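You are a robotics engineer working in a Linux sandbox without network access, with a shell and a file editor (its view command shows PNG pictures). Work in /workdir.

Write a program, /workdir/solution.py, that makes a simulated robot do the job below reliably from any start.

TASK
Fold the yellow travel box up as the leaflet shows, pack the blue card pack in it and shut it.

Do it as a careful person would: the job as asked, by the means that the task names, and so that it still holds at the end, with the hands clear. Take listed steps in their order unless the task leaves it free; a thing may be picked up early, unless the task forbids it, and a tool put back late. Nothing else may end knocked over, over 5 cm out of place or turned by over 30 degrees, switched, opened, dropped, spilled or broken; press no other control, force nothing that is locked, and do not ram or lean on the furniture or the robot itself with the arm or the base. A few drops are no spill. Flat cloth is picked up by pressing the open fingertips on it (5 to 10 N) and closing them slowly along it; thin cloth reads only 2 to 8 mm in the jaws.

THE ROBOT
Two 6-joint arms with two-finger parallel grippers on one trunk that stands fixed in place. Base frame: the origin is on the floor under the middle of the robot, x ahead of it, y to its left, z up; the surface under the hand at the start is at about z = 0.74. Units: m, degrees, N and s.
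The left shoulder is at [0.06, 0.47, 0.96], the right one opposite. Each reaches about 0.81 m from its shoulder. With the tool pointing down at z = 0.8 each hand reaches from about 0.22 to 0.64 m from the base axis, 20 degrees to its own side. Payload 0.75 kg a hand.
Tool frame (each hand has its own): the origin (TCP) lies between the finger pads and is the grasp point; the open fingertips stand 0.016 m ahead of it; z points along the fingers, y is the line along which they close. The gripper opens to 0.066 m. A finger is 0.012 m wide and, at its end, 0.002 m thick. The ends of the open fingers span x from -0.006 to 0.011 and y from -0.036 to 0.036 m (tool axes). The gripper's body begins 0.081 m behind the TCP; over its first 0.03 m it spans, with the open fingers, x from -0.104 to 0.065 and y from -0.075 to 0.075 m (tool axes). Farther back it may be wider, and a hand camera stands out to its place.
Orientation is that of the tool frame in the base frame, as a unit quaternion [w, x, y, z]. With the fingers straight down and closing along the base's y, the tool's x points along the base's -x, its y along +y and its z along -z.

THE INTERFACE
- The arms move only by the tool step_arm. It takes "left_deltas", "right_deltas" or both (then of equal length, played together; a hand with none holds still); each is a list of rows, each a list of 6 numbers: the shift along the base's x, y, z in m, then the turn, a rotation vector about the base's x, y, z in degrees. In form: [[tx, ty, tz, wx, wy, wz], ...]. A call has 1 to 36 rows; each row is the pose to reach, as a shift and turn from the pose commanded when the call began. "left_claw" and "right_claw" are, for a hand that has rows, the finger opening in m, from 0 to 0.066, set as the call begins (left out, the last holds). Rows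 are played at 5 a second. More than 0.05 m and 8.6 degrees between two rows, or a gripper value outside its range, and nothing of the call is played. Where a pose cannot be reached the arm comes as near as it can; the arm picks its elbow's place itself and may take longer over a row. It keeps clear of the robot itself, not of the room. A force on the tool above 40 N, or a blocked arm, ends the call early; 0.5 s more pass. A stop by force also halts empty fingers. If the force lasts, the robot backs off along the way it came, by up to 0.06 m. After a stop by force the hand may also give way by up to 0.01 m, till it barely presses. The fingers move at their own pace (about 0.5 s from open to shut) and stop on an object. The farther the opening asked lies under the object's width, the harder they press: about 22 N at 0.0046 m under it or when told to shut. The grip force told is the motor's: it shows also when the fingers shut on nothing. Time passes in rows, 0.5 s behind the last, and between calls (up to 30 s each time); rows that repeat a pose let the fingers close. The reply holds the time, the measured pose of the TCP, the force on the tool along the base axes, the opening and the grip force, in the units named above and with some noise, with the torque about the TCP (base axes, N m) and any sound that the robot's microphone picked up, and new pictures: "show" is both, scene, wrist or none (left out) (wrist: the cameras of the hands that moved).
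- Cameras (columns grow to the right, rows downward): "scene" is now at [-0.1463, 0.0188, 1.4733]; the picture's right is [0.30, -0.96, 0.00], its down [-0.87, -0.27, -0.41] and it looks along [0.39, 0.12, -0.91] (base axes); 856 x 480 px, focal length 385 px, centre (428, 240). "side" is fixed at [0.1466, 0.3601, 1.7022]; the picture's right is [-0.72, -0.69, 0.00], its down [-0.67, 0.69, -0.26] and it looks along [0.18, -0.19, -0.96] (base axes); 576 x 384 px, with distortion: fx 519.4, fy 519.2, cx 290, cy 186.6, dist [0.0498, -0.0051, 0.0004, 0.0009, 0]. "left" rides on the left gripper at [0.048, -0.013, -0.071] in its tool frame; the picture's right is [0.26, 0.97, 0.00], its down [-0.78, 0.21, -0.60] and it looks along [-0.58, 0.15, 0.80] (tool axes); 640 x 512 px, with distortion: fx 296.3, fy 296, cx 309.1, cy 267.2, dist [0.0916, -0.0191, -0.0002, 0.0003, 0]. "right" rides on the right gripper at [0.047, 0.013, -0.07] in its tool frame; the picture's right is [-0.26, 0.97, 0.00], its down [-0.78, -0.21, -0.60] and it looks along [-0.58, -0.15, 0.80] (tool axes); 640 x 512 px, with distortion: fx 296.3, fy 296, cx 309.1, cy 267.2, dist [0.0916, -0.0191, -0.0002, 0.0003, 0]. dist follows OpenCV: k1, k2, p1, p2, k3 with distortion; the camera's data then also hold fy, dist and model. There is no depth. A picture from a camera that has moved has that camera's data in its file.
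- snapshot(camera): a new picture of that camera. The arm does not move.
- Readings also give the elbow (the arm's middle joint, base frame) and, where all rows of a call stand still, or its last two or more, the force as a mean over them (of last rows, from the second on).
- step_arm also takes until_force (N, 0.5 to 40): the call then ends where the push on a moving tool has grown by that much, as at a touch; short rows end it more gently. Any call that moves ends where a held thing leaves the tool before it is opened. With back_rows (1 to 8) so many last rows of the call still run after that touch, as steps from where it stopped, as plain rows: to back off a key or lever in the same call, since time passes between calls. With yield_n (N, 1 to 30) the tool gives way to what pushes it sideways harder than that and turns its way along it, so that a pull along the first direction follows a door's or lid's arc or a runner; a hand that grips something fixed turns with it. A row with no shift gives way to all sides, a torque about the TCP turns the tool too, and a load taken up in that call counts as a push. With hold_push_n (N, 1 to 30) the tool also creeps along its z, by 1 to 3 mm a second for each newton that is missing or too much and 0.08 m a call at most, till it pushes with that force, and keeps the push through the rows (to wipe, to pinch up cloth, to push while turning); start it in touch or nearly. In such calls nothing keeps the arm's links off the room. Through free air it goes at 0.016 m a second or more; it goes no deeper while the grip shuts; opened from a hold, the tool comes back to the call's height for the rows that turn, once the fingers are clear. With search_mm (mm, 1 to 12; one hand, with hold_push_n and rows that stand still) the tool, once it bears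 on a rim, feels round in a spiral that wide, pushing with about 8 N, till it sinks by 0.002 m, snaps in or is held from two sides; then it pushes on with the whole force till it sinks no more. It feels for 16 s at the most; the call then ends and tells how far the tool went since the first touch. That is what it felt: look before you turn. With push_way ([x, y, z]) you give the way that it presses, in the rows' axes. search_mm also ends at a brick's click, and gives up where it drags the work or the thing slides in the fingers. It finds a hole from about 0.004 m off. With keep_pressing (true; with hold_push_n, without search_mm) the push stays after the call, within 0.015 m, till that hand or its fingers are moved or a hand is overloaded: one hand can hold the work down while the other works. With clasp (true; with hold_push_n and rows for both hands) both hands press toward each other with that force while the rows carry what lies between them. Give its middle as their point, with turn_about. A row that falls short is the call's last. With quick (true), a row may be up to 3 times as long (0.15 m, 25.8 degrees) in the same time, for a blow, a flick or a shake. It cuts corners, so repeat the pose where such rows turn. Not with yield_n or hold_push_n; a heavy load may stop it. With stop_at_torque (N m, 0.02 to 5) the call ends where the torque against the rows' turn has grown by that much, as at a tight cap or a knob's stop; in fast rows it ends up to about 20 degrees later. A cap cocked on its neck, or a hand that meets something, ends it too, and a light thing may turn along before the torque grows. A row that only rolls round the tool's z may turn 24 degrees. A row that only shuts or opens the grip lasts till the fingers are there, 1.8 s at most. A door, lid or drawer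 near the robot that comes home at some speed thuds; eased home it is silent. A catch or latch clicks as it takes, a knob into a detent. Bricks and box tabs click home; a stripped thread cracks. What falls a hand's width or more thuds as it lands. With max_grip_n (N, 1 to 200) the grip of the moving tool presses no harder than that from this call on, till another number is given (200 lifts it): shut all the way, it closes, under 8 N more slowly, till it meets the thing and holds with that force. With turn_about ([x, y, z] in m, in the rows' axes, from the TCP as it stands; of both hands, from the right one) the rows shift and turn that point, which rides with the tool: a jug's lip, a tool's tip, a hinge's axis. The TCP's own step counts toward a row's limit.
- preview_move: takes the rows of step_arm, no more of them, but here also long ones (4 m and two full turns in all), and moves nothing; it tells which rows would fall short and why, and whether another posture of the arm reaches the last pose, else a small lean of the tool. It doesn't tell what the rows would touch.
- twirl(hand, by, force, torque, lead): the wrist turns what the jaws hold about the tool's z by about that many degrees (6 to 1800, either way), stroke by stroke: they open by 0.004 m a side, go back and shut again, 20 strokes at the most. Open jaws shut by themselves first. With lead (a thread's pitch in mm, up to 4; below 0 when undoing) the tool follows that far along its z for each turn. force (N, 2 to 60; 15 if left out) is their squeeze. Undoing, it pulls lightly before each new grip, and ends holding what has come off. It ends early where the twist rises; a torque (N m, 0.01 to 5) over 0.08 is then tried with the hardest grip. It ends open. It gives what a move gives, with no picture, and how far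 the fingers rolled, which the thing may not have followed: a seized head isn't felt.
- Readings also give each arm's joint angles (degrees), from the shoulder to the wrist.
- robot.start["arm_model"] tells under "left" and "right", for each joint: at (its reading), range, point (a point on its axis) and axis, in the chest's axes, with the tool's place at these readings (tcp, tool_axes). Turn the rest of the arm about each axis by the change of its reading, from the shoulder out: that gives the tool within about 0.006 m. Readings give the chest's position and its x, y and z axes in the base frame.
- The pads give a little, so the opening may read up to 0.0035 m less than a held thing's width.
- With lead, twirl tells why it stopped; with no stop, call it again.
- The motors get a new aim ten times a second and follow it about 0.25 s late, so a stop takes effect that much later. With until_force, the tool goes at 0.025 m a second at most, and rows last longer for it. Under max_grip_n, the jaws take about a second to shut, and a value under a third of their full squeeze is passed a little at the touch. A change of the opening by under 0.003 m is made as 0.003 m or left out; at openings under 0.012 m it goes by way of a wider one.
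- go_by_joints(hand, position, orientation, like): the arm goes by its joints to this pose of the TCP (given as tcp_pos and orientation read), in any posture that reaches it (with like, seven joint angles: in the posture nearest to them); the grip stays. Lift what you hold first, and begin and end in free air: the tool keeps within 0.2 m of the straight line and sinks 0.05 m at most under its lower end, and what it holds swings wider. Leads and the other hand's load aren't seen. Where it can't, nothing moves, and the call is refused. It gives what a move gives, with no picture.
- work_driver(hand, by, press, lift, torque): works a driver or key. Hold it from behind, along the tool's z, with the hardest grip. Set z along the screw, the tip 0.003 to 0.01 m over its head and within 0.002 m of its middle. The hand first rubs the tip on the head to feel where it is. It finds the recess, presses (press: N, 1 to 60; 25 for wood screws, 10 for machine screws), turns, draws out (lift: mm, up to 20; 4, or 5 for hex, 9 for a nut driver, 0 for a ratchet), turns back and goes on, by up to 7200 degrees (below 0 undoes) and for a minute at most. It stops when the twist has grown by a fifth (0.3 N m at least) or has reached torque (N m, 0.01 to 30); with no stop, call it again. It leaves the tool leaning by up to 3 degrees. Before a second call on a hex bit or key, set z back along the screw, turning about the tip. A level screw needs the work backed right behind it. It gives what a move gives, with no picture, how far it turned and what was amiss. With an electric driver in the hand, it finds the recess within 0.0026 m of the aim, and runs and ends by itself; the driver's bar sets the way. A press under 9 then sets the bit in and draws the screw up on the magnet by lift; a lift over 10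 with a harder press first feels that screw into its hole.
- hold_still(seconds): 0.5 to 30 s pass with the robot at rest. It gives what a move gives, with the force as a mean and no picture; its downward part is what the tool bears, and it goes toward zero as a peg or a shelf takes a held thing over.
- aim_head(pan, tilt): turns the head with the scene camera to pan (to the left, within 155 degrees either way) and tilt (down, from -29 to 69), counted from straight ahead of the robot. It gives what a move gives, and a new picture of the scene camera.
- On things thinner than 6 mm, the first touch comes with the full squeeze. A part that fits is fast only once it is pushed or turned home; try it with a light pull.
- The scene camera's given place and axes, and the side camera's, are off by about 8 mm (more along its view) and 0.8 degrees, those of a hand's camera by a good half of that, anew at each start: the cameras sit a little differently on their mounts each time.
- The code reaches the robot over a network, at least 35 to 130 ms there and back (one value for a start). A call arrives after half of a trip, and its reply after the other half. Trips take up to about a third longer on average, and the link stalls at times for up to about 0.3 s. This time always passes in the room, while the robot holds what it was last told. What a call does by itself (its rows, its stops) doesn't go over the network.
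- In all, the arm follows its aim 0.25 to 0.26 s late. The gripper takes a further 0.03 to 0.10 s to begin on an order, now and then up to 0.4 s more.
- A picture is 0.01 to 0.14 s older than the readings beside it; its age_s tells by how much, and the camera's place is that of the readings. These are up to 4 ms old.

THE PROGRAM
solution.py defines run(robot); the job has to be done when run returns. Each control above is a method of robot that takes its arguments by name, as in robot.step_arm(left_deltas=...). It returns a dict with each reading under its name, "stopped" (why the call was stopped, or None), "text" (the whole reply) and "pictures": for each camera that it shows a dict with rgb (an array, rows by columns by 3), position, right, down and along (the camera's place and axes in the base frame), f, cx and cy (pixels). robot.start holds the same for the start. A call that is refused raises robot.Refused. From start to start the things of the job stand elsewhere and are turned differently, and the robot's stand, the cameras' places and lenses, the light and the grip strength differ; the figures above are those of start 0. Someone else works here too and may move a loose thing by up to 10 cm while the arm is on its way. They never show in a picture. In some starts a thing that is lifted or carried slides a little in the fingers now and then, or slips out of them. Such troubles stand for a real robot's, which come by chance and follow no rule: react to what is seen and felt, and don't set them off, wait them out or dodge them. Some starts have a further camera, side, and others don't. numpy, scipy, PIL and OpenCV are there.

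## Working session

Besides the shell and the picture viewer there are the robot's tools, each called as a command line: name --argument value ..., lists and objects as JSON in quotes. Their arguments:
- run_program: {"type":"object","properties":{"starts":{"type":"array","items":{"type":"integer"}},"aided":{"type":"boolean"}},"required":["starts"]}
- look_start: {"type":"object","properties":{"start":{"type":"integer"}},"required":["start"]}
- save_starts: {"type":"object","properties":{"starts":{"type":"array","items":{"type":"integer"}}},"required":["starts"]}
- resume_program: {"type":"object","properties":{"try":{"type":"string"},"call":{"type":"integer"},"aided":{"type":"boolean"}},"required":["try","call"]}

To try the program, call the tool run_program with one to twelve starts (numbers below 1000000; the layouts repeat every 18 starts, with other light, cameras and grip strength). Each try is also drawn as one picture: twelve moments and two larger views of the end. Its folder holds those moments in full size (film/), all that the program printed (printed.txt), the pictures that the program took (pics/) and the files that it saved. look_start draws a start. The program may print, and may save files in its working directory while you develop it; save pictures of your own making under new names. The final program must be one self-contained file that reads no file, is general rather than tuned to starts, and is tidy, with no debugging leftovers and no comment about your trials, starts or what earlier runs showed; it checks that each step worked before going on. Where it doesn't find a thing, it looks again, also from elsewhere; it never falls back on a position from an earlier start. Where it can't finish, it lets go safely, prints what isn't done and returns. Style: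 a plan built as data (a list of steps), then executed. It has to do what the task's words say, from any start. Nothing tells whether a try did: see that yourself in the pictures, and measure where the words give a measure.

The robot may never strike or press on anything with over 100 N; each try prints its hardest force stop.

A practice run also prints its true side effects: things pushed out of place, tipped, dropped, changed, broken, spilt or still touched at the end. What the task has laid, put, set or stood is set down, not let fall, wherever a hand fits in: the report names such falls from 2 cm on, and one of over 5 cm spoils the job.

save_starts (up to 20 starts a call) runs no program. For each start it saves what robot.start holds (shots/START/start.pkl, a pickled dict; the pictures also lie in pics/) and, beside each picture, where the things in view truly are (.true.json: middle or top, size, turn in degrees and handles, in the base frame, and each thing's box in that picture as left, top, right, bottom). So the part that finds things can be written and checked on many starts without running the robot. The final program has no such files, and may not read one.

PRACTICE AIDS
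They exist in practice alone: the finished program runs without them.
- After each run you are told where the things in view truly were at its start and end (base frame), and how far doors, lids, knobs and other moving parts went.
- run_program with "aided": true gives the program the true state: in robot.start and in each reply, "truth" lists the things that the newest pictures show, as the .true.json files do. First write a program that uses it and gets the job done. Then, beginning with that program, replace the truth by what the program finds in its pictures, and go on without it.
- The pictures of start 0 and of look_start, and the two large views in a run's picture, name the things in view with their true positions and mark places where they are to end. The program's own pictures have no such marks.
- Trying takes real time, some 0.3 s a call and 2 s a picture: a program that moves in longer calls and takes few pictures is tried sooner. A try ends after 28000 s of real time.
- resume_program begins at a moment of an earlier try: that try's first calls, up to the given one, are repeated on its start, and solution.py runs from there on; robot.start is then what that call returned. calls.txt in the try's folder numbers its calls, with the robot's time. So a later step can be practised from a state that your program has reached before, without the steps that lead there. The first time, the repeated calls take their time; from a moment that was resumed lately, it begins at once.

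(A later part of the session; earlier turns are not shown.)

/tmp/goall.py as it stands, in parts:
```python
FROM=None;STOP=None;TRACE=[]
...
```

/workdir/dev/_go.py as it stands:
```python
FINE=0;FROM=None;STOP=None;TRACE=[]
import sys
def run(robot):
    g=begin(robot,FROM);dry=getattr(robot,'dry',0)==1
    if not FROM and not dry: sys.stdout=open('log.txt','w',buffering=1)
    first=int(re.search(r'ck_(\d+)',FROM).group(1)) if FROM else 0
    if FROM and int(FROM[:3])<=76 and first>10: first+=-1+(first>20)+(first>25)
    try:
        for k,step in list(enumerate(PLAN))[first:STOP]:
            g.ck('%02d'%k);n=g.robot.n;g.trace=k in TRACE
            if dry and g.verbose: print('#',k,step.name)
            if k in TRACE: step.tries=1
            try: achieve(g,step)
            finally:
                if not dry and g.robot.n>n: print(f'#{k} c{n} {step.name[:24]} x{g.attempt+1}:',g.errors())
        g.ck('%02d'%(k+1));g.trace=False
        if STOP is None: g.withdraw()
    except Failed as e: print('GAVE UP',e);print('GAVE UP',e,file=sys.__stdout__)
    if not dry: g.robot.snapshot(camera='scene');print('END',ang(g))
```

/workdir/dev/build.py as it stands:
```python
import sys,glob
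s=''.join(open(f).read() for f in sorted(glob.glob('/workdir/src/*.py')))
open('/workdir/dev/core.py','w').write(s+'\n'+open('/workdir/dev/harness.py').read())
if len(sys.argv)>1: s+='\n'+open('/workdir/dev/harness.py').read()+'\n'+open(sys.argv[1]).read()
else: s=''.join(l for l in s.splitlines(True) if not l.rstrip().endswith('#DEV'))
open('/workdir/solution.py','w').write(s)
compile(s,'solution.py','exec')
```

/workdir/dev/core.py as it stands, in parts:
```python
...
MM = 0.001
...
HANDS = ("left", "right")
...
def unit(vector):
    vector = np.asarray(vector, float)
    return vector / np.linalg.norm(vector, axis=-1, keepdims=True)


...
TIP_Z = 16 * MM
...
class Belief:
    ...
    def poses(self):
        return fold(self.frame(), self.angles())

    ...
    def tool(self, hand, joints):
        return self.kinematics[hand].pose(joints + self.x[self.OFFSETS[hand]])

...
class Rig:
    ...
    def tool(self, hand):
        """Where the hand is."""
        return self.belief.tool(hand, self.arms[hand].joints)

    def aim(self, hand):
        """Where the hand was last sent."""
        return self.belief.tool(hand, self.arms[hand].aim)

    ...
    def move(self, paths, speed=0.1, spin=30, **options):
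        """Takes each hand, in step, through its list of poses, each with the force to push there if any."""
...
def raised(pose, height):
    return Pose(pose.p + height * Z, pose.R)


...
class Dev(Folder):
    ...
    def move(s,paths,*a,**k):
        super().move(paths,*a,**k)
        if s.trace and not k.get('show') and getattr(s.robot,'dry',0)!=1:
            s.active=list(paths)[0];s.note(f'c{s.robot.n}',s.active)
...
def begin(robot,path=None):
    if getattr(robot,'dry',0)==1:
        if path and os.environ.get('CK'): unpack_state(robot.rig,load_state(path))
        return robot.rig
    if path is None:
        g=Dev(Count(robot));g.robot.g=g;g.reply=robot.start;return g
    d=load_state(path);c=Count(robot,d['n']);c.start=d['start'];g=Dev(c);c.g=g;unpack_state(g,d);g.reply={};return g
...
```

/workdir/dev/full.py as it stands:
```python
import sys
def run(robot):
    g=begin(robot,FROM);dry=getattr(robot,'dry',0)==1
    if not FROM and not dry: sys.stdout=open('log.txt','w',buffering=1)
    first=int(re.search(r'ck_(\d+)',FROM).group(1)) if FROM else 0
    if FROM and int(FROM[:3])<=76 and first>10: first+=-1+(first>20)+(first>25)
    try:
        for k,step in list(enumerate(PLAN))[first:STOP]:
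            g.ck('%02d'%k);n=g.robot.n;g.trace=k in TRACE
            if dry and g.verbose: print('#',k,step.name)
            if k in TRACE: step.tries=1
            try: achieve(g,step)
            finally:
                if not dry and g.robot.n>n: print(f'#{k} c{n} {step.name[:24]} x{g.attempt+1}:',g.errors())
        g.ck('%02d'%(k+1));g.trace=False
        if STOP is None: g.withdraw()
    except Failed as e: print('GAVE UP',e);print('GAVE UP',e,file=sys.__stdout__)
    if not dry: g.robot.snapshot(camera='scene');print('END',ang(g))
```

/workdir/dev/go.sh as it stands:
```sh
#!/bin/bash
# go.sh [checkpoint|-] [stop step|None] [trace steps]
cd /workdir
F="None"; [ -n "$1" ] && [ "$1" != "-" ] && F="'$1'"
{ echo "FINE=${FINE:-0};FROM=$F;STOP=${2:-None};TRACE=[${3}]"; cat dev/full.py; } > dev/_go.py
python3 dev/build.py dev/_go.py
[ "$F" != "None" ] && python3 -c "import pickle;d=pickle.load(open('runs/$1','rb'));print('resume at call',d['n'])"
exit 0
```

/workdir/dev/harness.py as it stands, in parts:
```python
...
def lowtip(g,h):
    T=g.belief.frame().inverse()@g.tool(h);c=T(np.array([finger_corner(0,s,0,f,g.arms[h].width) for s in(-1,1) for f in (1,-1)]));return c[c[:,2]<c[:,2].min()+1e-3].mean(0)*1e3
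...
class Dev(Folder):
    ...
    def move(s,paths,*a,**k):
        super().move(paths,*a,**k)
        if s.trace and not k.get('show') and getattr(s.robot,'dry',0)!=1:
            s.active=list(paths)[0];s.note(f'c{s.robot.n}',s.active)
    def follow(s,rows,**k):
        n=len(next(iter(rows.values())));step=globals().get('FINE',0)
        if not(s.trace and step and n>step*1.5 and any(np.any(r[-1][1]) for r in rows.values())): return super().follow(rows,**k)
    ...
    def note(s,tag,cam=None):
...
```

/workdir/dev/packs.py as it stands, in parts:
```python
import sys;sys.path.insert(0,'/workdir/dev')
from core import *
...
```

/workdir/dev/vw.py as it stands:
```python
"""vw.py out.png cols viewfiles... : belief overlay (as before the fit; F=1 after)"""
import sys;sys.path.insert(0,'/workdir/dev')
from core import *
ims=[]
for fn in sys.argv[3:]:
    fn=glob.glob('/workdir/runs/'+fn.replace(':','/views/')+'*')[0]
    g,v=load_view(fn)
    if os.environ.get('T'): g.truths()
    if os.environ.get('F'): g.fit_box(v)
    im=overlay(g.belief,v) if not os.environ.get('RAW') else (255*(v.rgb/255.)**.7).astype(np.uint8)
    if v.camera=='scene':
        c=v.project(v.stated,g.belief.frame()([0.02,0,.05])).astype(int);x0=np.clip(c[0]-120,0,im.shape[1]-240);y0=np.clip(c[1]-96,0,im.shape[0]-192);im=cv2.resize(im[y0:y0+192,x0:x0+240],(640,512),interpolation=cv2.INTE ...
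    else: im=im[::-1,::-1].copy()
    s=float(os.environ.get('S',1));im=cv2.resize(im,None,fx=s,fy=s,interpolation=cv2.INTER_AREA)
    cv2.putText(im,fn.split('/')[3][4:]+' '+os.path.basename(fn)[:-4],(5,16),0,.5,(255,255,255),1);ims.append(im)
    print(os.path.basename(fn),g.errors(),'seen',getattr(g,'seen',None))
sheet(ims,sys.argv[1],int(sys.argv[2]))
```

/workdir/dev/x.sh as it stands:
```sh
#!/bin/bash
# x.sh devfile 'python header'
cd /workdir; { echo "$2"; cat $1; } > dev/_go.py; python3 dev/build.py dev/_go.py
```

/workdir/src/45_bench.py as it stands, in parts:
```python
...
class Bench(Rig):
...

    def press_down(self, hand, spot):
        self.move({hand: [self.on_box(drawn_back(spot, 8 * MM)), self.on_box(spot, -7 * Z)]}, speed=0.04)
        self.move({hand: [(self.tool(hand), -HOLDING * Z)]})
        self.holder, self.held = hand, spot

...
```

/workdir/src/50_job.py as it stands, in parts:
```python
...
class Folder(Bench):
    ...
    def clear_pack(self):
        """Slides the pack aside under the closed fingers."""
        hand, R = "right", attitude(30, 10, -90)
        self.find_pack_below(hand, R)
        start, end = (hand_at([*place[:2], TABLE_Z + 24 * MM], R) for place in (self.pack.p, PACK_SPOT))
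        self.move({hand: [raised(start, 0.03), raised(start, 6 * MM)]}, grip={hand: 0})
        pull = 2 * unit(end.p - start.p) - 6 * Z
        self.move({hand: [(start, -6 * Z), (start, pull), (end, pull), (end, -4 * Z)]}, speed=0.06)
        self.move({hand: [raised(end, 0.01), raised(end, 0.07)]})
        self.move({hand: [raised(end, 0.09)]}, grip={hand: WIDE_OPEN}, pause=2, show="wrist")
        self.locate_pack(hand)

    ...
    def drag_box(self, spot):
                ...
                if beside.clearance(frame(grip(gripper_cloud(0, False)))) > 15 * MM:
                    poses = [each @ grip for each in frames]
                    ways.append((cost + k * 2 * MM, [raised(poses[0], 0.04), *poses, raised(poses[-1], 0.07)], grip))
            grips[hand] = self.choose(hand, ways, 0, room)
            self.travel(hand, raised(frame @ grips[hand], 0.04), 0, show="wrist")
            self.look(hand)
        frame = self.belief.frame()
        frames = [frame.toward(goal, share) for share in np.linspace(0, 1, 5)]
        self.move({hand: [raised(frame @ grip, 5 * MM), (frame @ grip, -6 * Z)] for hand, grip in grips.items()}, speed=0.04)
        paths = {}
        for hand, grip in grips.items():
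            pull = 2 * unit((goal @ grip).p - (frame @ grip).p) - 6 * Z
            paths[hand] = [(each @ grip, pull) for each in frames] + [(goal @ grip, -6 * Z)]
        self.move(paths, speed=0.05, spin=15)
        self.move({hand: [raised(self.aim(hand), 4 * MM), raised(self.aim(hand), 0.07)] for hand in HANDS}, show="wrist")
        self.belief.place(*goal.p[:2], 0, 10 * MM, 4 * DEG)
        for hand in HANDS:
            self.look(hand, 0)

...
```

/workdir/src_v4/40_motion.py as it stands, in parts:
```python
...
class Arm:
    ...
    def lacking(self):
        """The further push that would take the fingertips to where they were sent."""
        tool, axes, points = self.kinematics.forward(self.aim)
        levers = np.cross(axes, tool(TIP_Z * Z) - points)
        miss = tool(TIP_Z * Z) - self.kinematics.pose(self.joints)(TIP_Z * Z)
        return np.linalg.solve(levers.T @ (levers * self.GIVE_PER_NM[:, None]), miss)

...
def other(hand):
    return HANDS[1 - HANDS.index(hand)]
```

View /tmp/b.png

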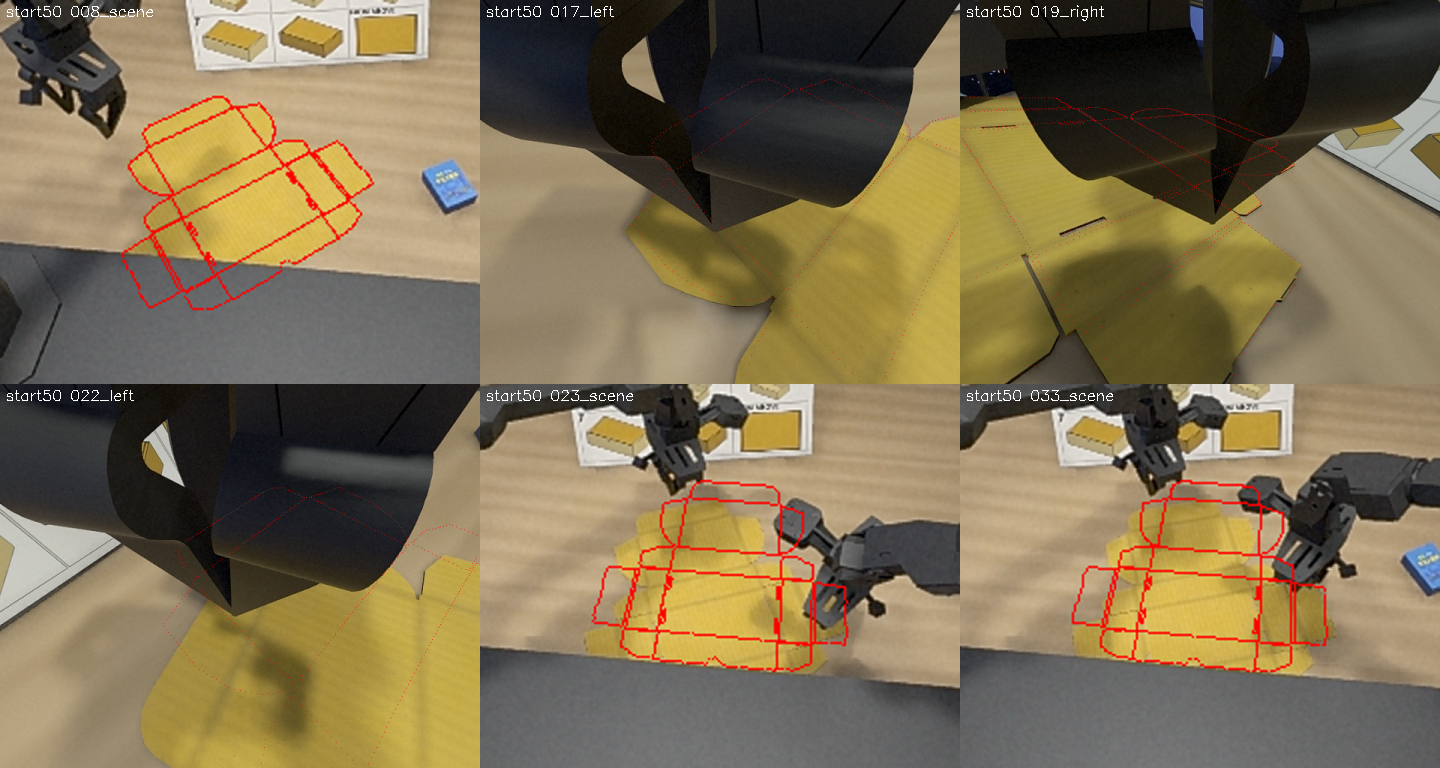

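```bash
cd /workdir; sed -n 1,59p src/40_motion.py; sed -i 's/^def run(robot):/def run(robot):/' dev/full.py; python3 - <<'E'
import sys
sys.path.insert(0,'/workdir/dev');from sub import *
sub('dev/harness.py',"""            s.active=list(paths)[0];s.note(f'c{s.robot.n}',s.active)
""","""            s.active=list(paths)[0];s.note(f'c{s.robot.n}',s.active)
            if len(paths)>1: print('      other',lowtip(s,other(s.active)).round(),s.arms[other(s.active)].force.round(),'lacking',[s.arms[h].lacking().round() for h in HANDS])
""")
E
FINE=0 dev/go.sh 090_start50/ck_02.pkl 3 2
```

```text
# ---------------------------------------------------------------- moving

POINT_DOWN = np.diag([-1.0, 1, -1])


class Arm:
    """Keeps one arm's commanded joints, and leads them by their friction and sag."""
    FRICTION = np.array([0.3, 0.18, 0.25, 0.17, 0.15, 0.3]) * DEG
    FRICTION_PER_NM = np.array([0, 0.08, 0.06, 0, 0, 0]) * DEG
    SAG_PER_NM = np.array([0, 0.176, 0.155, 0.75, 0.5, 0]) * DEG
    GIVE_PER_NM = np.array([0.72, 0.22, 0.26, 1.1, 1.1, 0]) * DEG

    def __init__(self, start, hand):
        self.hand, self.kinematics = hand, Kinematics(start, hand)
        self.read(start)
        self.rest()
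        self.halted()

    def read(self, reply):
        w, *xyz = reply[self.hand + "_orientation"]
        pose = Pose(reply[self.hand + "_tcp_pos"], Rotation.from_quat([*xyz, w]).as_matrix())
        rough = np.array(reply[self.hand + "_joint angles"])[Kinematics.JOINTS] * DEG
        self.joints = self.kinematics.solve(pose, rough)[0]
        self.width = reply[self.hand + "_grip_width"]
        self.force = np.array(reply[self.hand + "_contact_force"])

    def rest(self):
        """Takes the measured joints as the aim."""
        self.aim, self.lead, self.strain, self.push = self.joints, np.zeros(6), np.zeros(6), np.zeros(3)

    def halted(self):
        """The robot has stopped the arm and holds it where it is, so its commanded pose is known only roughly."""
        self.command = self.kinematics.pose(self.joints - self.SAG_PER_NM * self.kinematics.gravity(self.joints))
        self.adrift = True

    def lacking(self):
        """The further push that would take the fingertips to where they were sent."""
        tool, axes, points = self.kinematics.forward(self.aim)
        levers = np.cross(axes, tool(TIP_Z * Z) - points)
        miss = tool(TIP_Z * Z) - self.kinematics.pose(self.joints)(TIP_Z * Z)
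        return np.linalg.solve(levers.T @ (levers * self.GIVE_PER_NM[:, None]), miss)

    def commands(self, path):
        """The poses to command so that the joints pass through the given angles, pushing with the given forces."""
        poses = []
        for q, push in path:
            tool, axes, points = self.kinematics.forward(q)
            torque, weight = np.cross(axes, tool(TIP_Z * Z) - points) @ push, self.kinematics.gravity(q)
            strain = self.GIVE_PER_NM * torque
            self.lead = np.clip(self.lead + (q + strain - self.aim - self.strain) / (0.15 * DEG), -1, 1)
            self.aim, self.strain, self.push = q, strain, push
            friction = self.FRICTION + self.FRICTION_PER_NM * np.abs(weight - torque)
            poses.append(self.kinematics.pose(q + strain - self.SAG_PER_NM * weight + friction * self.lead))
        return poses


def row_marks(spans):
resume at call 14
```

resume_program --try "090_start50" --call 14 --aided true

```text
start 50: the program ran to its end; ended at 55 s after 14 calls; force stops 0; side effects: none; picture: runs/091_start50/film.png
truly, at the start (base frame, m): yellow travel box middle [0.298, 0.186, 0.741], turned -51.0 degrees; blue card pack middle [0.374, -0.108, 0.752], turned -60.0 degrees; yellow travel box inside top [0.301, 0.189, 0.742], turned -51.0 degrees; yellow travel box right front ear middle [0.308, 0.05, 0.741], turned to -0.0 degrees (shut 90.0, open 0.0); yellow travel box right inner wall middle [0.402, 0.057, 0.741], turned to 0.0 degrees (shut 90.0, open 0.0); yellow travel box right wall top middle [0.386, 0.077, 0.741], turned to 0.0 degrees (shut 90.0, open 0.0); yellow travel box right outer wall middle [0.37, 0.097, 0.741], turned to 0.0 degrees (shut 90.0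, open 0.0); yellow travel box right back ear middle [0.429, 0.147, 0.741], turned to 0.0 degrees (shut 90.0, open 0.0); yellow travel box front wall middle [0.236, 0.137, 0.741], turned to 0.0 degrees (shut 90.0, open 0.0); yellow travel box back wall middle [0.36, 0.236, 0.741], turned to -0.0 degrees (shut 90.0, open 0.0); yellow travel box left back ear middle [0.288, 0.323, 0.741], turned to 0.0 degrees (shut 90.0, open 0.0); yellow travel box lid middle [0.421, 0.285, 0.741], turned to -0.0 degrees (shut 90.0, open 0.0); yellow travel box left lid wing middle [0.361, 0.365, 0.741], turned to 0.0 degrees (shut 90.0, open 0.0); yellow travel box left outer wall middle [0.226, 0.276, 0.741], turned to -0.0 degrees (shut 90.0, open 0.0); yellow travel box right lid wing middle [0.486, 0.209, 0.741], turned to 0.0 degrees (shut 90.0, open 0.0); yellow travel box left wall top middle [0.21, 0.296, 0.741], turned to 0.0 degrees (shut 90.0, open 0.0)
truly, at the end (base frame, m): yellow travel box middle [0.277, 0.06, 0.741], turned -69.0 degrees; blue card pack middle [0.417, -0.291, 0.752], turned -60.0 degrees; yellow travel box inside top [0.281, 0.061, 0.742], turned -69.0 degrees; yellow travel box right inner wall middle [0.335, -0.096, 0.741], turned to 0.1 degrees (shut 90.0, open 0.0); yellow travel box right wall top middle [0.326, -0.072, 0.741], turned to -0.1 degrees (shut 90.0, open 0.0); yellow travel box tuck flap middle [0.495, 0.141, 0.741], turned to 0.0 degrees (shut 90.0, open 0.0); yellow travel box right outer wall middle [0.317, -0.048, 0.741], turned to -0.0 degrees (shut 90.0, open 0.0); yellow travel box lid middle [0.425, 0.115, 0.741], turned to 0.0 degrees (shut 90.0, open 0.0); yellow travel box right front ear middle [0.243, -0.073, 0.741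], turned to 0.1 degrees (shut 90.0, open 0.0); yellow travel box right back ear middle [0.389, -0.018, 0.741], turned to 0.0 degrees (shut 90.0, open 0.0); yellow travel box left lid wing middle [0.392, 0.209, 0.741], turned to 0.0 degrees (shut 90.0, open 0.0); yellow travel box right lid wing middle [0.462, 0.023, 0.741], turned to 0.1 degrees (shut 90.0, open 0.0); yellow travel box back wall middle [0.351, 0.088, 0.741], turned to -0.0 degrees (shut 90.0, open 0.0); yellow travel box front wall middle [0.203, 0.032, 0.741], turned to 0.1 degrees (shut 90.0, open 0.0); yellow travel box left back ear middle [0.31, 0.192, 0.741], turned to 0.1 degrees (shut 90.0, open 0.0); travel box leaflet middle [0.72, 0.151, 0.873], turned -80.0 degrees
truly, parts that move: yellow travel box right front ear turns from 90 (shut) to 0 (open) degrees: -0 at the start, -0 to 0.1 on the way, 0.1 at the end; yellow travel box right inner wall turns from 90 (shut) to 0 (open) degrees: 0 at the start, 0 to 0.2 on the way, 0.1 at the end; yellow travel box right wall top turns from 90 (shut) to 0 (open) degrees: 0 at the start, -0.2 to 0 on the way, -0.1 at the end; yellow travel box right outer wall turns from 90 (shut) to 0 (open) degrees: 0 at the start, 0 to 0 on the way, -0 at the end; yellow travel box right back ear turns from 90 (shut) to 0 (open) degrees: 0 at the start, 0 to 0 on the way, 0 at the end; yellow travel box front wall turns from 90 (shut) to 0 (open) degrees: 0 at the start, 0 to 0.1 on the way, 0.1 at the end; yellow travel box back wall turns from 90 (shut) to 0 (open) degrees: -0 at the start, -0 to -0 on the way, -0 at the end; yellow travel box left back ear turns from 90 (shut) to 0 (open) degrees: 0 at the start, 0 to 0.1 on the way, 0.1 at the end
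[0] c16 l: tip [104. 146. 202.] f [ 0. -2.  0.] w0  box 298 186 39 t0 
[1] c19 r: tip [-361. -413.  202.] f [ 2. -1.  1.] w0  box 298 186 39 t0 
[2] c22 l: tip [138.  97.  -1.] f [1. 0. 2.] w0  box 298 186 39 t0 
      other [  -3. -155.    1.] [-1. -2. 12.] lacking [array([-0.,  1.,  5.]), array([ 2.,  2., -2.])]
[3] c24 l: tip [ 108. -131.   -3.] f [-2.  4.  2.] w0  box 278 61 21 t0 
      other [-155. -234.    1.] [3. 5. 3.] lacking [array([ 1., -0.,  3.]), array([-1., -1., -0.])]
   c26 fit left 8 0.16 LOST
   c27 fit scene 54 0.23 LOST
Trying to square the blank up: the box is not where it was.
#2 c14 square the blank up x1: box 277 60 21
GAVE UP the robot could not square the blank up
GAVE UP the robot could not square the blank up
END box [0.277, 0.06, 0.741] 21 t0
```

```bash
cd /workdir; python3 - <<'E'
import sys
sys.path.insert(0,'/workdir/dev');from sub import *
sub('src/45_bench.py',"""    def press_down(self, hand, spot):
""","""    def touch_down(self, poses, force):
        \"\"\"Lowers hands until they press on what lies near their poses. Returns how much higher than these each found it.\"\"\"
        rise = dict.fromkeys(poses, 0.0)
        self.move({hand: [raised(pose, 6 * MM)] for hand, pose in poses.items()}, speed=0.06)
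        for _ in range(5):
            self.move({hand: [(raised(pose, rise[hand]), -force * Z)] for hand, pose in poses.items()}, speed=0.03)
            misses = {hand: (self.tool(hand)(TIP_Z * Z) - self.aim(hand)(TIP_Z * Z))[2] for hand in poses}
            rise = {hand: rise[hand] + misses[hand] for hand in poses}
            if min(misses.values()) > -0.8 * MM:
                break
        return rise

    def press_down(self, hand, spot):
""")
sub('src/50_job.py',"""        self.move({hand: [raised(frame @ grip, 5 * MM), (frame @ grip, -6 * Z)] for hand, grip in grips.items()}, speed=0.04)
        paths = {}
        for hand, grip in grips.items():
            pull = 2 * unit((goal @ grip).p - (frame @ grip).p) - 6 * Z
            paths[hand] = [(each @ grip, pull) for each in frames] + [(goal @ grip, -6 * Z)]
""","""        paths = {}
        for hand, rise in self.touch_down({hand: frame @ grip for hand, grip in grips.items()}, 8).items():
            grip = raised(grips[hand], rise)
            pull = 2.5 * unit((goal @ grip).p - (frame @ grip).p) - 8 * Z
            paths[hand] = [(each @ grip, pull) for each in frames] + [(goal @ grip, -8 * Z)]
""")
sub('src/50_job.py',"""        self.move({hand: [raised(start, 0.03), raised(start, 6 * MM)]}, grip={hand: 0})
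        pull = 2 * unit(end.p - start.p) - 6 * Z
        self.move({hand: [(start, -6 * Z), (start, pull), (end, pull), (end, -4 * Z)]}, speed=0.06)
""","""        self.move({hand: [raised(start, 0.03)]}, grip={hand: 0})
        rise, pull = self.touch_down({hand: start}, 6)[hand], 2 * unit(end.p - start.p) - 6 * Z
        self.move({hand: [(raised(start, rise), pull), (raised(end, rise), pull), (raised(end, rise), -4 * Z)]}, speed=0.06)
""")
E
FINE=0 dev/go.sh 090_start50/ck_01.pkl 3 1,2
```

```text
resume at call 9
```

resume_program --try "090_start50" --call 9 --aided true

```text
start 50: the program ran to its end; ended at 59 s after 29 calls; force stops 0; side effects: none; picture: runs/092_start50/film.png
truly, at the start (base frame, m): yellow travel box middle [0.298, 0.186, 0.741], turned -51.0 degrees; blue card pack middle [0.374, -0.108, 0.752], turned -60.0 degrees; yellow travel box inside top [0.301, 0.189, 0.742], turned -51.0 degrees; yellow travel box right front ear middle [0.308, 0.05, 0.741], turned to -0.0 degrees (shut 90.0, open 0.0); yellow travel box right inner wall middle [0.402, 0.057, 0.741], turned to 0.0 degrees (shut 90.0, open 0.0); yellow travel box right wall top middle [0.386, 0.077, 0.741], turned to 0.0 degrees (shut 90.0, open 0.0); yellow travel box right outer wall middle [0.37, 0.097, 0.741], turned to 0.0 degrees (shut 90.0, open 0.0); yellow travel box right back ear middle [0.429, 0.147, 0.741], turned to 0.0 degrees (shut 90.0, open 0.0); yellow travel box front wall middle [0.236, 0.137, 0.741], turned to 0.0 degrees (shut 90.0, open 0.0); yellow travel box back wall middle [0.36, 0.236, 0.741], turned to -0.0 degrees (shut 90.0, open 0.0); yellow travel box left back ear middle [0.288, 0.323, 0.741], turned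 to 0.0 degrees (shut 90.0, open 0.0); yellow travel box lid middle [0.421, 0.285, 0.741], turned to -0.0 degrees (shut 90.0, open 0.0); yellow travel box left lid wing middle [0.361, 0.365, 0.741], turned to 0.0 degrees (shut 90.0, open 0.0); yellow travel box left outer wall middle [0.226, 0.276, 0.741], turned to -0.0 degrees (shut 90.0, open 0.0); yellow travel box right lid wing middle [0.486, 0.209, 0.741], turned to 0.0 degrees (shut 90.0, open 0.0); yellow travel box left wall top middle [0.21, 0.296, 0.741], turned to 0.0 degrees (shut 90.0, open 0.0)
truly, at the end (base frame, m): yellow travel box middle [0.332, 0.07, 0.741], turned -88.0 degrees; blue card pack middle [0.415, -0.291, 0.752], turned -61.0 degrees; yellow travel box inside top [0.336, 0.07, 0.742], turned -88.0 degrees; yellow travel box right inner wall middle [0.339, -0.096, 0.741], turned to 0.1 degrees (shut 90.0, open 0.0); yellow travel box right wall top middle [0.338, -0.07, 0.741], turned to -0.1 degrees (shut 90.0, open 0.0); yellow travel box left lid wing middle [0.488, 0.176, 0.741], turned to 0.6 degrees (shut 90.0, open 0.0); yellow travel box right outer wall middle [0.337, -0.045, 0.741], turned to -0.0 degrees (shut 90.0, open 0.0); yellow travel box right front ear middle [0.259, -0.046, 0.741], turned to 0.0 degrees (shut 90.0, open 0.0); yellow travel box lid middle [0.49, 0.076, 0.741], turned to 0.0 degrees (shut 90.0, open 0.0); yellow travel box left back ear middle [0.405, 0.185, 0.741], turned to 0.2 degrees (shut 90.0, open 0.0); yellow travel box back wall middle [0.412, 0.073, 0.741], turned to -0.0 degrees (shut 90.0, open 0.0); yellow travel box right back ear middle [0.415, -0.04, 0.741], turned to 0.0 degrees (shut 90.0, open 0.0); yellow travel box tuck flap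 middle [0.565, 0.079, 0.741], turned to 0.4 degrees (shut 90.0, open 0.0); yellow travel box left outer wall middle [0.327, 0.184, 0.741], turned to 0.0 degrees (shut 90.0, open 0.0); yellow travel box left wall top middle [0.326, 0.21, 0.741], turned to 0.0 degrees (shut 90.0, open 0.0); yellow travel box front wall middle [0.253, 0.066, 0.741], turned to 0.2 degrees (shut 90.0, open 0.0)
truly, parts that move: yellow travel box right front ear turns from 90 (shut) to 0 (open) degrees: -0 at the start, -0 to -0 on the way, 0 at the end; yellow travel box right inner wall turns from 90 (shut) to 0 (open) degrees: 0 at the start, 0 to 0.3 on the way, 0.1 at the end; yellow travel box right wall top turns from 90 (shut) to 0 (open) degrees: 0 at the start, -0.2 to 0 on the way, -0.1 at the end; yellow travel box right outer wall turns from 90 (shut) to 0 (open) degrees: 0 at the start, -0.1 to 0 on the way, -0 at the end; yellow travel box right back ear turns from 90 (shut) to 0 (open) degrees: 0 at the start, 0 to 0 on the way, 0 at the end; yellow travel box front wall turns from 90 (shut) to 0 (open) degrees: 0 at the start, 0 to 0.2 on the way, 0.2 at the end; yellow travel box back wall turns from 90 (shut) to 0 (open) degrees: -0 at the start, -0.1 to -0 on the way, -0 at the end; yellow travel box left back ear turns from 90 (shut) to 0 (open) degrees: 0 at the start, 0 to 0.2 on the way, 0.2 at the end
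[0] c11 r: tip [-124. -275.   53.] f [1. 0. 1.] w0  box 298 186 39 t0 
[1] c13 r: tip [-123. -275.   29.] f [ 0. -1.  2.] w0  box 298 186 39 t0 
[2] c15 r: tip [-124. -275.   23.] f [-0. -1.  8.] w0  box 298 186 39 t0 
[3] c17 r: tip [-207. -442.   21.] f [ 4. -1. -3.] w0  box 298 186 39 t0 
[4] c19 r: tip [-207. -442.   93.] f [-0. -0. -2.] w0  box 298 186 39 t0 
   c21 pack right False [ 430. -291.] [0.415, -0.291, 0.752]
#1 c9 slide the pack out of th x1: box 298 186 39
[5] c23 l: tip [104. 145. 202.] f [-0. -2. -0.] w0  box 298 186 39 t0 
[6] c26 r: tip [-362. -414.  205.] f [ 2. -1.  1.] w0  box 298 186 39 t0 
[7] c29 l: tip [139.  95.   7.] f [-1. -1.  1.] w0  box 298 186 39 t0 
      other [  -3. -154.    7.] [-3. -5.  1.] lacking [array([0., 0., 0.]), array([ 1.,  2., -2.])]
[8] c31 l: tip [137. 100.  -2.] f [-1. -1.  2.] w0  box 298 186 39 t0 
      other [  -5. -154.    1.] [ 0. -1.  9.] lacking [array([ 1., -0.,  6.]), array([ 3.,  4., -4.])]
[9] c33 l: tip [137. 100.  -3.] f [-3.  4. 12.] w0  box 298 186 39 t0 
      other [  -5. -154.    1.] [1. 3. 6.] lacking [array([ 3., -1., -3.]), array([ 3.,  4., -3.])]
[10] c35 l: tip [ 113. -131.   -4.] f [-2.  4.  7.] w0  box 333 70 2 t0 lw=1
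      other [-156. -235.    1.] [3. 2. 4.] lacking [array([ 1., -2., -1.]), array([-2., -2.,  2.])]
#2 c21 square the blank up x1: box 332 70 2
END box [0.332, 0.07, 0.741] 2 t0 lw=1
```

```bash
cd /workdir; FINE=0 dev/go.sh 090_start48/ck_18.pkl 20 18,19
```

```text
resume at call 192
```

resume_program --try "090_start48" --call 192 --aided true

```text
start 48: the program ran to its end; ended at 698 s after 43 calls; force stops 0; side effects: none; picture: runs/093_start48/film.png
truly, at the start (base frame, m): yellow travel box middle [0.367, 0.253, 0.741], turned -84.0 degrees; blue card pack middle [0.419, -0.06, 0.752], turned -89.0 degrees; yellow travel box inside top [0.371, 0.254, 0.742], turned -84.0 degrees; yellow travel box left back ear middle [0.434, 0.373, 0.741], turned to 0.0 degrees (shut 90.0, open 0.0); yellow travel box left wall top middle [0.354, 0.393, 0.741], turned to 0.0 degrees (shut 90.0, open 0.0); yellow travel box left inner wall middle [0.351, 0.418, 0.741], turned to 0.0 degrees (shut 90.0, open 0.0); yellow travel box left outer wall middle [0.356, 0.367, 0.741], turned to -0.0 degrees (shut 90.0, open 0.0); yellow travel box left lid wing middle [0.518, 0.368, 0.741], turned to 0.0 degrees (shut 90.0, open 0.0); yellow travel box right inner wall middle [0.383, 0.088, 0.741], turned to 0.0 degrees (shut 90.0, open 0.0); yellow travel box right front ear middle [0.3, 0.134, 0.741], turned to -0.0 degrees (shut 90.0, open 0.0); yellow travel box right wall top middle [0.381, 0.113, 0.741], turned to 0.0 degrees (shut 90.0, open 0.0); yellow travel box back wall middle [0.447, 0.261, 0.741], turned to -0.0 degrees (shut 90.0, open 0.0); yellow travel box right outer wall middle [0.378, 0.139, 0.741], turned to 0.0 degrees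 (shut 90.0, open 0.0); yellow travel box left front ear middle [0.279, 0.358, 0.741], turned to -0.0 degrees (shut 90.0, open 0.0); yellow travel box lid middle [0.524, 0.268, 0.741], turned to -0.0 degrees (shut 90.0, open 0.0); yellow travel box front wall middle [0.289, 0.246, 0.741], turned to 0.0 degrees (shut 90.0, open 0.0)
truly, at the end (base frame, m): yellow travel box middle [0.408, 0.045, 0.741], turned -92.0 degrees; blue card pack middle [0.428, -0.285, 0.752], turned -89.0 degrees; yellow travel box inside top [0.412, 0.045, 0.742], turned -92.0 degrees; yellow travel box left front ear middle [0.378, 0.133, 0.764], turned to 93.9 degrees (shut 90.0, open 0.0); yellow travel box front wall middle [0.351, 0.047, 0.764], turned to 88.0 degrees (shut 90.0, open 0.0); yellow travel box right wall top middle [0.405, -0.043, 0.788], turned to 88.2 degrees (shut 90.0, open 0.0); yellow travel box left back ear middle [0.444, 0.132, 0.764], turned to 90.3 degrees (shut 90.0, open 0.0); yellow travel box right front ear middle [0.372, -0.042, 0.764], turned to 89.5 degrees (shut 90.0, open 0.0); yellow travel box left outer wall middle [0.412, 0.16, 0.741], turned to 0.1 degrees (shut 90.0, open 0.0); yellow travel box right inner wall middle [0.405, -0.041, 0.765], turned to 92.3 degrees (shut 90.0, open 0.0); yellow travel box right outer wall middle [0.405, -0.046, 0.765], turned to 89.4 degrees (shut 90.0, open 0.0); yellow travel box back wall middle [0.465, 0.043, 0.765], turned to 86.8 degrees (shut 90.0, open 0.0); yellow travel box left wall top middle [0.413, 0.186, 0.741], turned to -0.1 degrees (shut 90.0, open 0.0); yellow travel box right back ear middle [0.438, -0.044, 0.764], turned to 89.5 degrees (shut 90.0, open 0.0); yellow travel box lid middle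 [0.477, 0.043, 0.842], turned to -7.9 degrees (shut 90.0, open 0.0); yellow travel box right lid wing middle [0.474, -0.057, 0.844], turned to 0.1 degrees (shut 90.0, open 0.0)
truly, parts that move: yellow travel box left back ear turns from 90 (shut) to 0 (open) degrees: 0 at the start, -25.2 to 151.8 on the way, 90.3 at the end; yellow travel box left wall top turns from 90 (shut) to 0 (open) degrees: 0 at the start, -0.5 to 0.3 on the way, -0.1 at the end; yellow travel box left inner wall turns from 90 (shut) to 0 (open) degrees: 0 at the start, 0 to 0.6 on the way, 0.1 at the end; yellow travel box left outer wall turns from 90 (shut) to 0 (open) degrees: -0 at the start, -0.1 to 0.3 on the way, 0.1 at the end; yellow travel box left lid wing turns from 90 (shut) to 0 (open) degrees: 0 at the start, 0 to 51.7 on the way, 15.5 at the end; yellow travel box right inner wall turns from 90 (shut) to 0 (open) degrees: 0 at the start, 0 to 105.7 on the way, 92.3 at the end; yellow travel box right front ear turns from 90 (shut) to 0 (open) degrees: -0 at the start, -23.2 to 155.1 on the way, 89.5 at the end; yellow travel box right wall top turns from 90 (shut) to 0 (open) degrees: 0 at the start, -0.3 to 100.9 on the way, 88.2 at the end
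[0] c193 l: tip [-16.   2.  27.] f [ 4. -3. -1.] w0  box 407 43 -1 t0 back=87 front=88 lbe=90 lfe=94 lw=16 lid=-8 rbe=91 rfe=93 ri=1 ro=33 rt=1
[1] c197 l: tip [-16.  36.   1.] f [-5.  6. 12.] w0  box 408 41 -1 t0 back=86 ro=32
[2] c199 l: tip [-16.  36.   1.] f [ 4. -4. 13.] w0  box 408 41 -1 t0 
[3] c201 r: tip [  -8. -196.   66.] f [ 1.  2. -1.] w50 | hold [-16.  37.   1.] [ 4. -5. 14.] box 408 41 -1 t0 
[4] c204 r: tip [ -31. -234.    4.] f [-1. -1.  1.] w50 | hold [-17.  38.   1.] [ 4. -3. 13.] box 408 41 -1 t0 rfe=92
[5] c206 r: tip [ -33. -102.   32.] f [-2. -3.  3.] w50 | hold [-17.  38.   1.] [ 5. -4. 14.] box 408 41 -1 t0 ri=13 ro=91 rt=65
[6] c208 r: tip [-34. -99.  29.] f [-1. -3.  1.] w50 | hold [-17.  38.   1.] [ 4. -4. 14.] box 407 41 -1 t0 ri=10 rt=82
[7] c210 r: tip [-36. -96.  28.] f [-1. -3.  2.] w42 | hold [-17.  38.   1.] [ 3. -4. 14.] box 407 41 -1 t0 ri=11 ro=90 rt=98
[8] c212 r: tip [-36. -96.  22.] f [-1. -3.  2.] w38 | hold [-17.  38.   1.] [ 4. -3. 15.] box 407 41 -1 t0 rbe=90 rfe=90 ri=24 ro=88 rt=101
[9] c214 r: tip [-37. -95.  14.] f [-2. -2.  2.] w33 | hold [-17.  38.   1.] [ 5. -4. 15.] box 407 41 -1 t0 ri=41 ro=89
[10] c216 r: tip [-37. -94.  11.] f [-0. -1.  2.] w28 | hold [-17.  38.   1.] [ 3. -3. 14.] box 407 41 -1 t0 rbe=89 ri=50 rt=100
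[11] c218 r: tip [-37. -83.  11.] f [-0. -1.  1.] w18 | hold [-18.  38.   1.] [ 4. -2. 14.] box 407 42 -1 t0 rfe=89 ri=62
[12] c220 r: tip [-37. -83.  11.] f [-0. -1.  3.] w17 | hold [-18.  38.   1.] [ 3. -3. 15.] box 407 42 -1 t0 ri=64 rt=99
[13] c222 l: tip [-19.  42.  26.] f [ 2. -1. -2.] w0  box 407 41 -1 t0 ri=68 rt=96
[14] c224 r: tip [-37. -85.  11.] f [-2. -3.  4.] w13  box 407 42 -1 t0 rbe=90 rfe=90 ri=87 ro=90 rt=82
[15] c226 r: tip [-37. -84.  10.] f [-1.  0.  5.] w6  box 408 46 -2 t0 ri=106 rt=75
   c228 heard click, click
[16] c228 r: tip [-37. -85.   9.] f [5. 4. 9.] w6  box 407 45 -2 t1 ri=92 rt=88
[17] c230 r: tip [-38. -85.  10.] f [ 0. -0. -2.] w6  box 408 45 -2 t0 back=87
[18] c232 r: tip [-37. -83.  12.] f [ 0.  0. -2.] w30  box 408 45 -2 t0 ro=89
#18 c192 fold the right inner wal x1: box 408 45 -2 back=87 lid=-8 lfe=94 ri=92
END box [0.408, 0.045, 0.741] -2 t0 back=87 front=88 lbe=90 lfe=94 lid=-8 rbe=90 rfe=90 ri=92 ro=89 rt=88
```

```bash
cd /workdir; sed -n 196,229p runs/090_start48/calls.txt | tr '\n' ';'; ls runs/090_start48/views | grep "^2[0-3]" | tr '\n' ' '; RAW=1 S=1 python3 dev/vw.py /tmp/b.png 2 090_start48:218 093_start48:233 2>&1 | tail -3; ls runs/093_start48/views | tail -3; sed -n 1,75p src/20_box.py
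```

```text
196 670.0 s step_arm;197 671.3 s step_arm;198 672.6 s step_arm;199 673.9 s step_arm;200 675.4 s step_arm;201 680.2 s step_arm;202 681.5 s step_arm;203 683.1 s step_arm;204 684.2 s step_arm;205 685.4 s step_arm;206 686.6 s step_arm;207 687.7 s step_arm;208 690.1 s step_arm;209 692.9 s step_arm;210 694.9 s step_arm;211 696.9 s step_arm;212 698.6 s step_arm;213 699.9 s step_arm;214 701.3 s step_arm;215 702.6 s step_arm;216 704.8 s step_arm;217 706.2 s step_arm;218 707.5 s step_arm;219 709.4 s step_arm;220 712.6 s step_arm;221 716.5 s step_arm;222 718.5 s step_arm;223 719.5 s step_arm;224 723.7 s step_arm;225 725.9 s step_arm;226 727.0 s step_arm;227 731.6 s step_arm;228 734.1 s step_arm;229 739.7 s step_arm;218_right.pkl 220_right.pkl 222_right.pkl 223_right.pkl 225_right.pkl 226_right.pkl 228_right.pkl 231_left.pkl 235_right.pkl 218_right.pkl box 405 38 -2 front=86 back=86 lid=-8 lfe=94 lw=16 rt=74(90!) ri=104(90!) seen (np.int64(138), np.float64(0.7796610169491526))
233_right.pkl box 408 45 -2 back=87 lid=-8 lfe=94 lw=16 ro=89(34!) rt=88(0!) ri=92(0!) seen (np.int64(129), np.float64(0.7456647398843931))
229_right.pkl
231_right.pkl
233_right.pkl


# ---------------------------------------------------------------- the box
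# Its frame: origin in the middle of the floor, u toward the lid, v to the left, w up. Outlines are in mm.

CARD = 1.6 * MM


@dataclass
class Panel:
    parent: str
    pivot: np.ndarray
    axis: np.ndarray
    outline: np.ndarray

    def middle(self):
        return np.array([*self.outline.mean(0), 0])


def make_panels():
    def mirrored(half):
        return half + [(u, -v) for u, v in half[::-1]]

    def panel(parent, pivot, axis, outline):
        return Panel(parent, np.array([*pivot, 0]) * MM, axis, np.array(outline, float) * MM)

    ear = [(57.5, 88.4), (57.5, 135.5), (61, 139), (86.5, 139), (100, 114), (101.5, 88.4)]
    inner = [(53.3, 142.6), (50.6, 188), (41, 188), (39.5, 190), (20.5, 190), (19, 188)]
    panels = {
        "floor": panel(None, (0, 0), Z, mirrored([(-56, 90.6), (56, 90.6)])),
        "front": panel("floor", (-56, 0), Y, mirrored(
            [(-92, 1.5), (-93.5, 5.5), (-97.5, 9.5), (-103, 11), (-103, 88.4), (-56, 88.4)])),
        "back": panel("floor", (56, 0), -Y, mirrored([(56, 88.4), (103, 88.4), (103, 82.8)])),
        "lid": panel("back", (103, 0), -Y, mirrored([(103, 82.8), (212.7, 82.8), (212.7, 77)])),
        "tuck": panel("lid", (212.7, 0), -Y, mirrored([(212.7, 77), (235, 77), (245, 74), (252, 67), (254.7, 57)])),
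    }
    for hand, sign in SIDE.items():
        for name, parent, hinge, outline in [
            ("front ear", "front", 88.4, [(-u, v) for u, v in ear]),
            ("back ear", "back", 88.4, ear),
            ("outer", "floor", 90.6, [(-55.8, 90.6), (-55.8, 137.8), (55.8, 137.8), (55.8, 90.6)]),
            ("top", hand + " outer", 137.8, [(-53.5, 137.8), (-53.5, 142.6), (53.5, 142.6), (53.5, 137.8)]),
            ("inner", hand + " top", 142.6, inner + [(-u, v) for u, v in inner[::-1]]),
            ("wing", "lid", 82.8, [(104.5, 82.8), (107, 92), (115.5, 102), (130, 112.5), (155, 120.5),
                                   (196.5, 120.5), (209.5, 82.8)]),
        ]:
            panels[f"{hand} {name}"] = panel(parent, (0, sign * hinge), sign * X, [(u, sign * v) for u, v in outline])
    return panels


PANELS = make_panels()
NAMES = list(PANELS)
CREASES = NAMES[1:]
SLOTS = [np.array([(a * 18, b * 83), (a * 42, b * 83), (a * 42, b * 87), (a * 18, b * 87)]) * MM
         for a in (1, -1) for b in (1, -1)]


def carried_by(name):
    """The creases that move a panel."""
    return [] if name == "floor" else [name] + carried_by(PANELS[name].parent)


@lru_cache
def moved_by(crease):
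    """The panels that a crease moves."""
    return [name for name in CREASES if crease in carried_by(name)]


def fold(frame, angles):
    """Each panel's pose, for the box's frame and its creases' angles."""
    poses = {"floor": frame}
    for name in CREASES:
        panel = PANELS[name]
        poses[name] = poses[panel.parent] @ about(panel.pivot, panel.axis * angles.get(name, 0))
    return poses
```

```bash
cd /workdir; RAW=1 S=1 python3 dev/vw.py /tmp/b.png 2 090_start48:218 093_start48:233 090_start48:222 090_start48:228 >/dev/null; cat > dev/t1.py <<'E'
def run(robot):
    g=begin(robot,FROM);r=g.robot.snapshot(camera='right')
    for k,t in g.robot.truth.items():
        if 'right' in k or 'front' in k or 'back' in k: print(k,t.get('now'),t['centre'])
    print(g.arms['right'].width,g.arms['right'].force,robot.start['right_gripper_force'],lowtip(g,'right').round())
E
dev/x.sh dev/t1.py "FROM='090_start48/views/218_right.pkl'"
```

```text
(no output)
```

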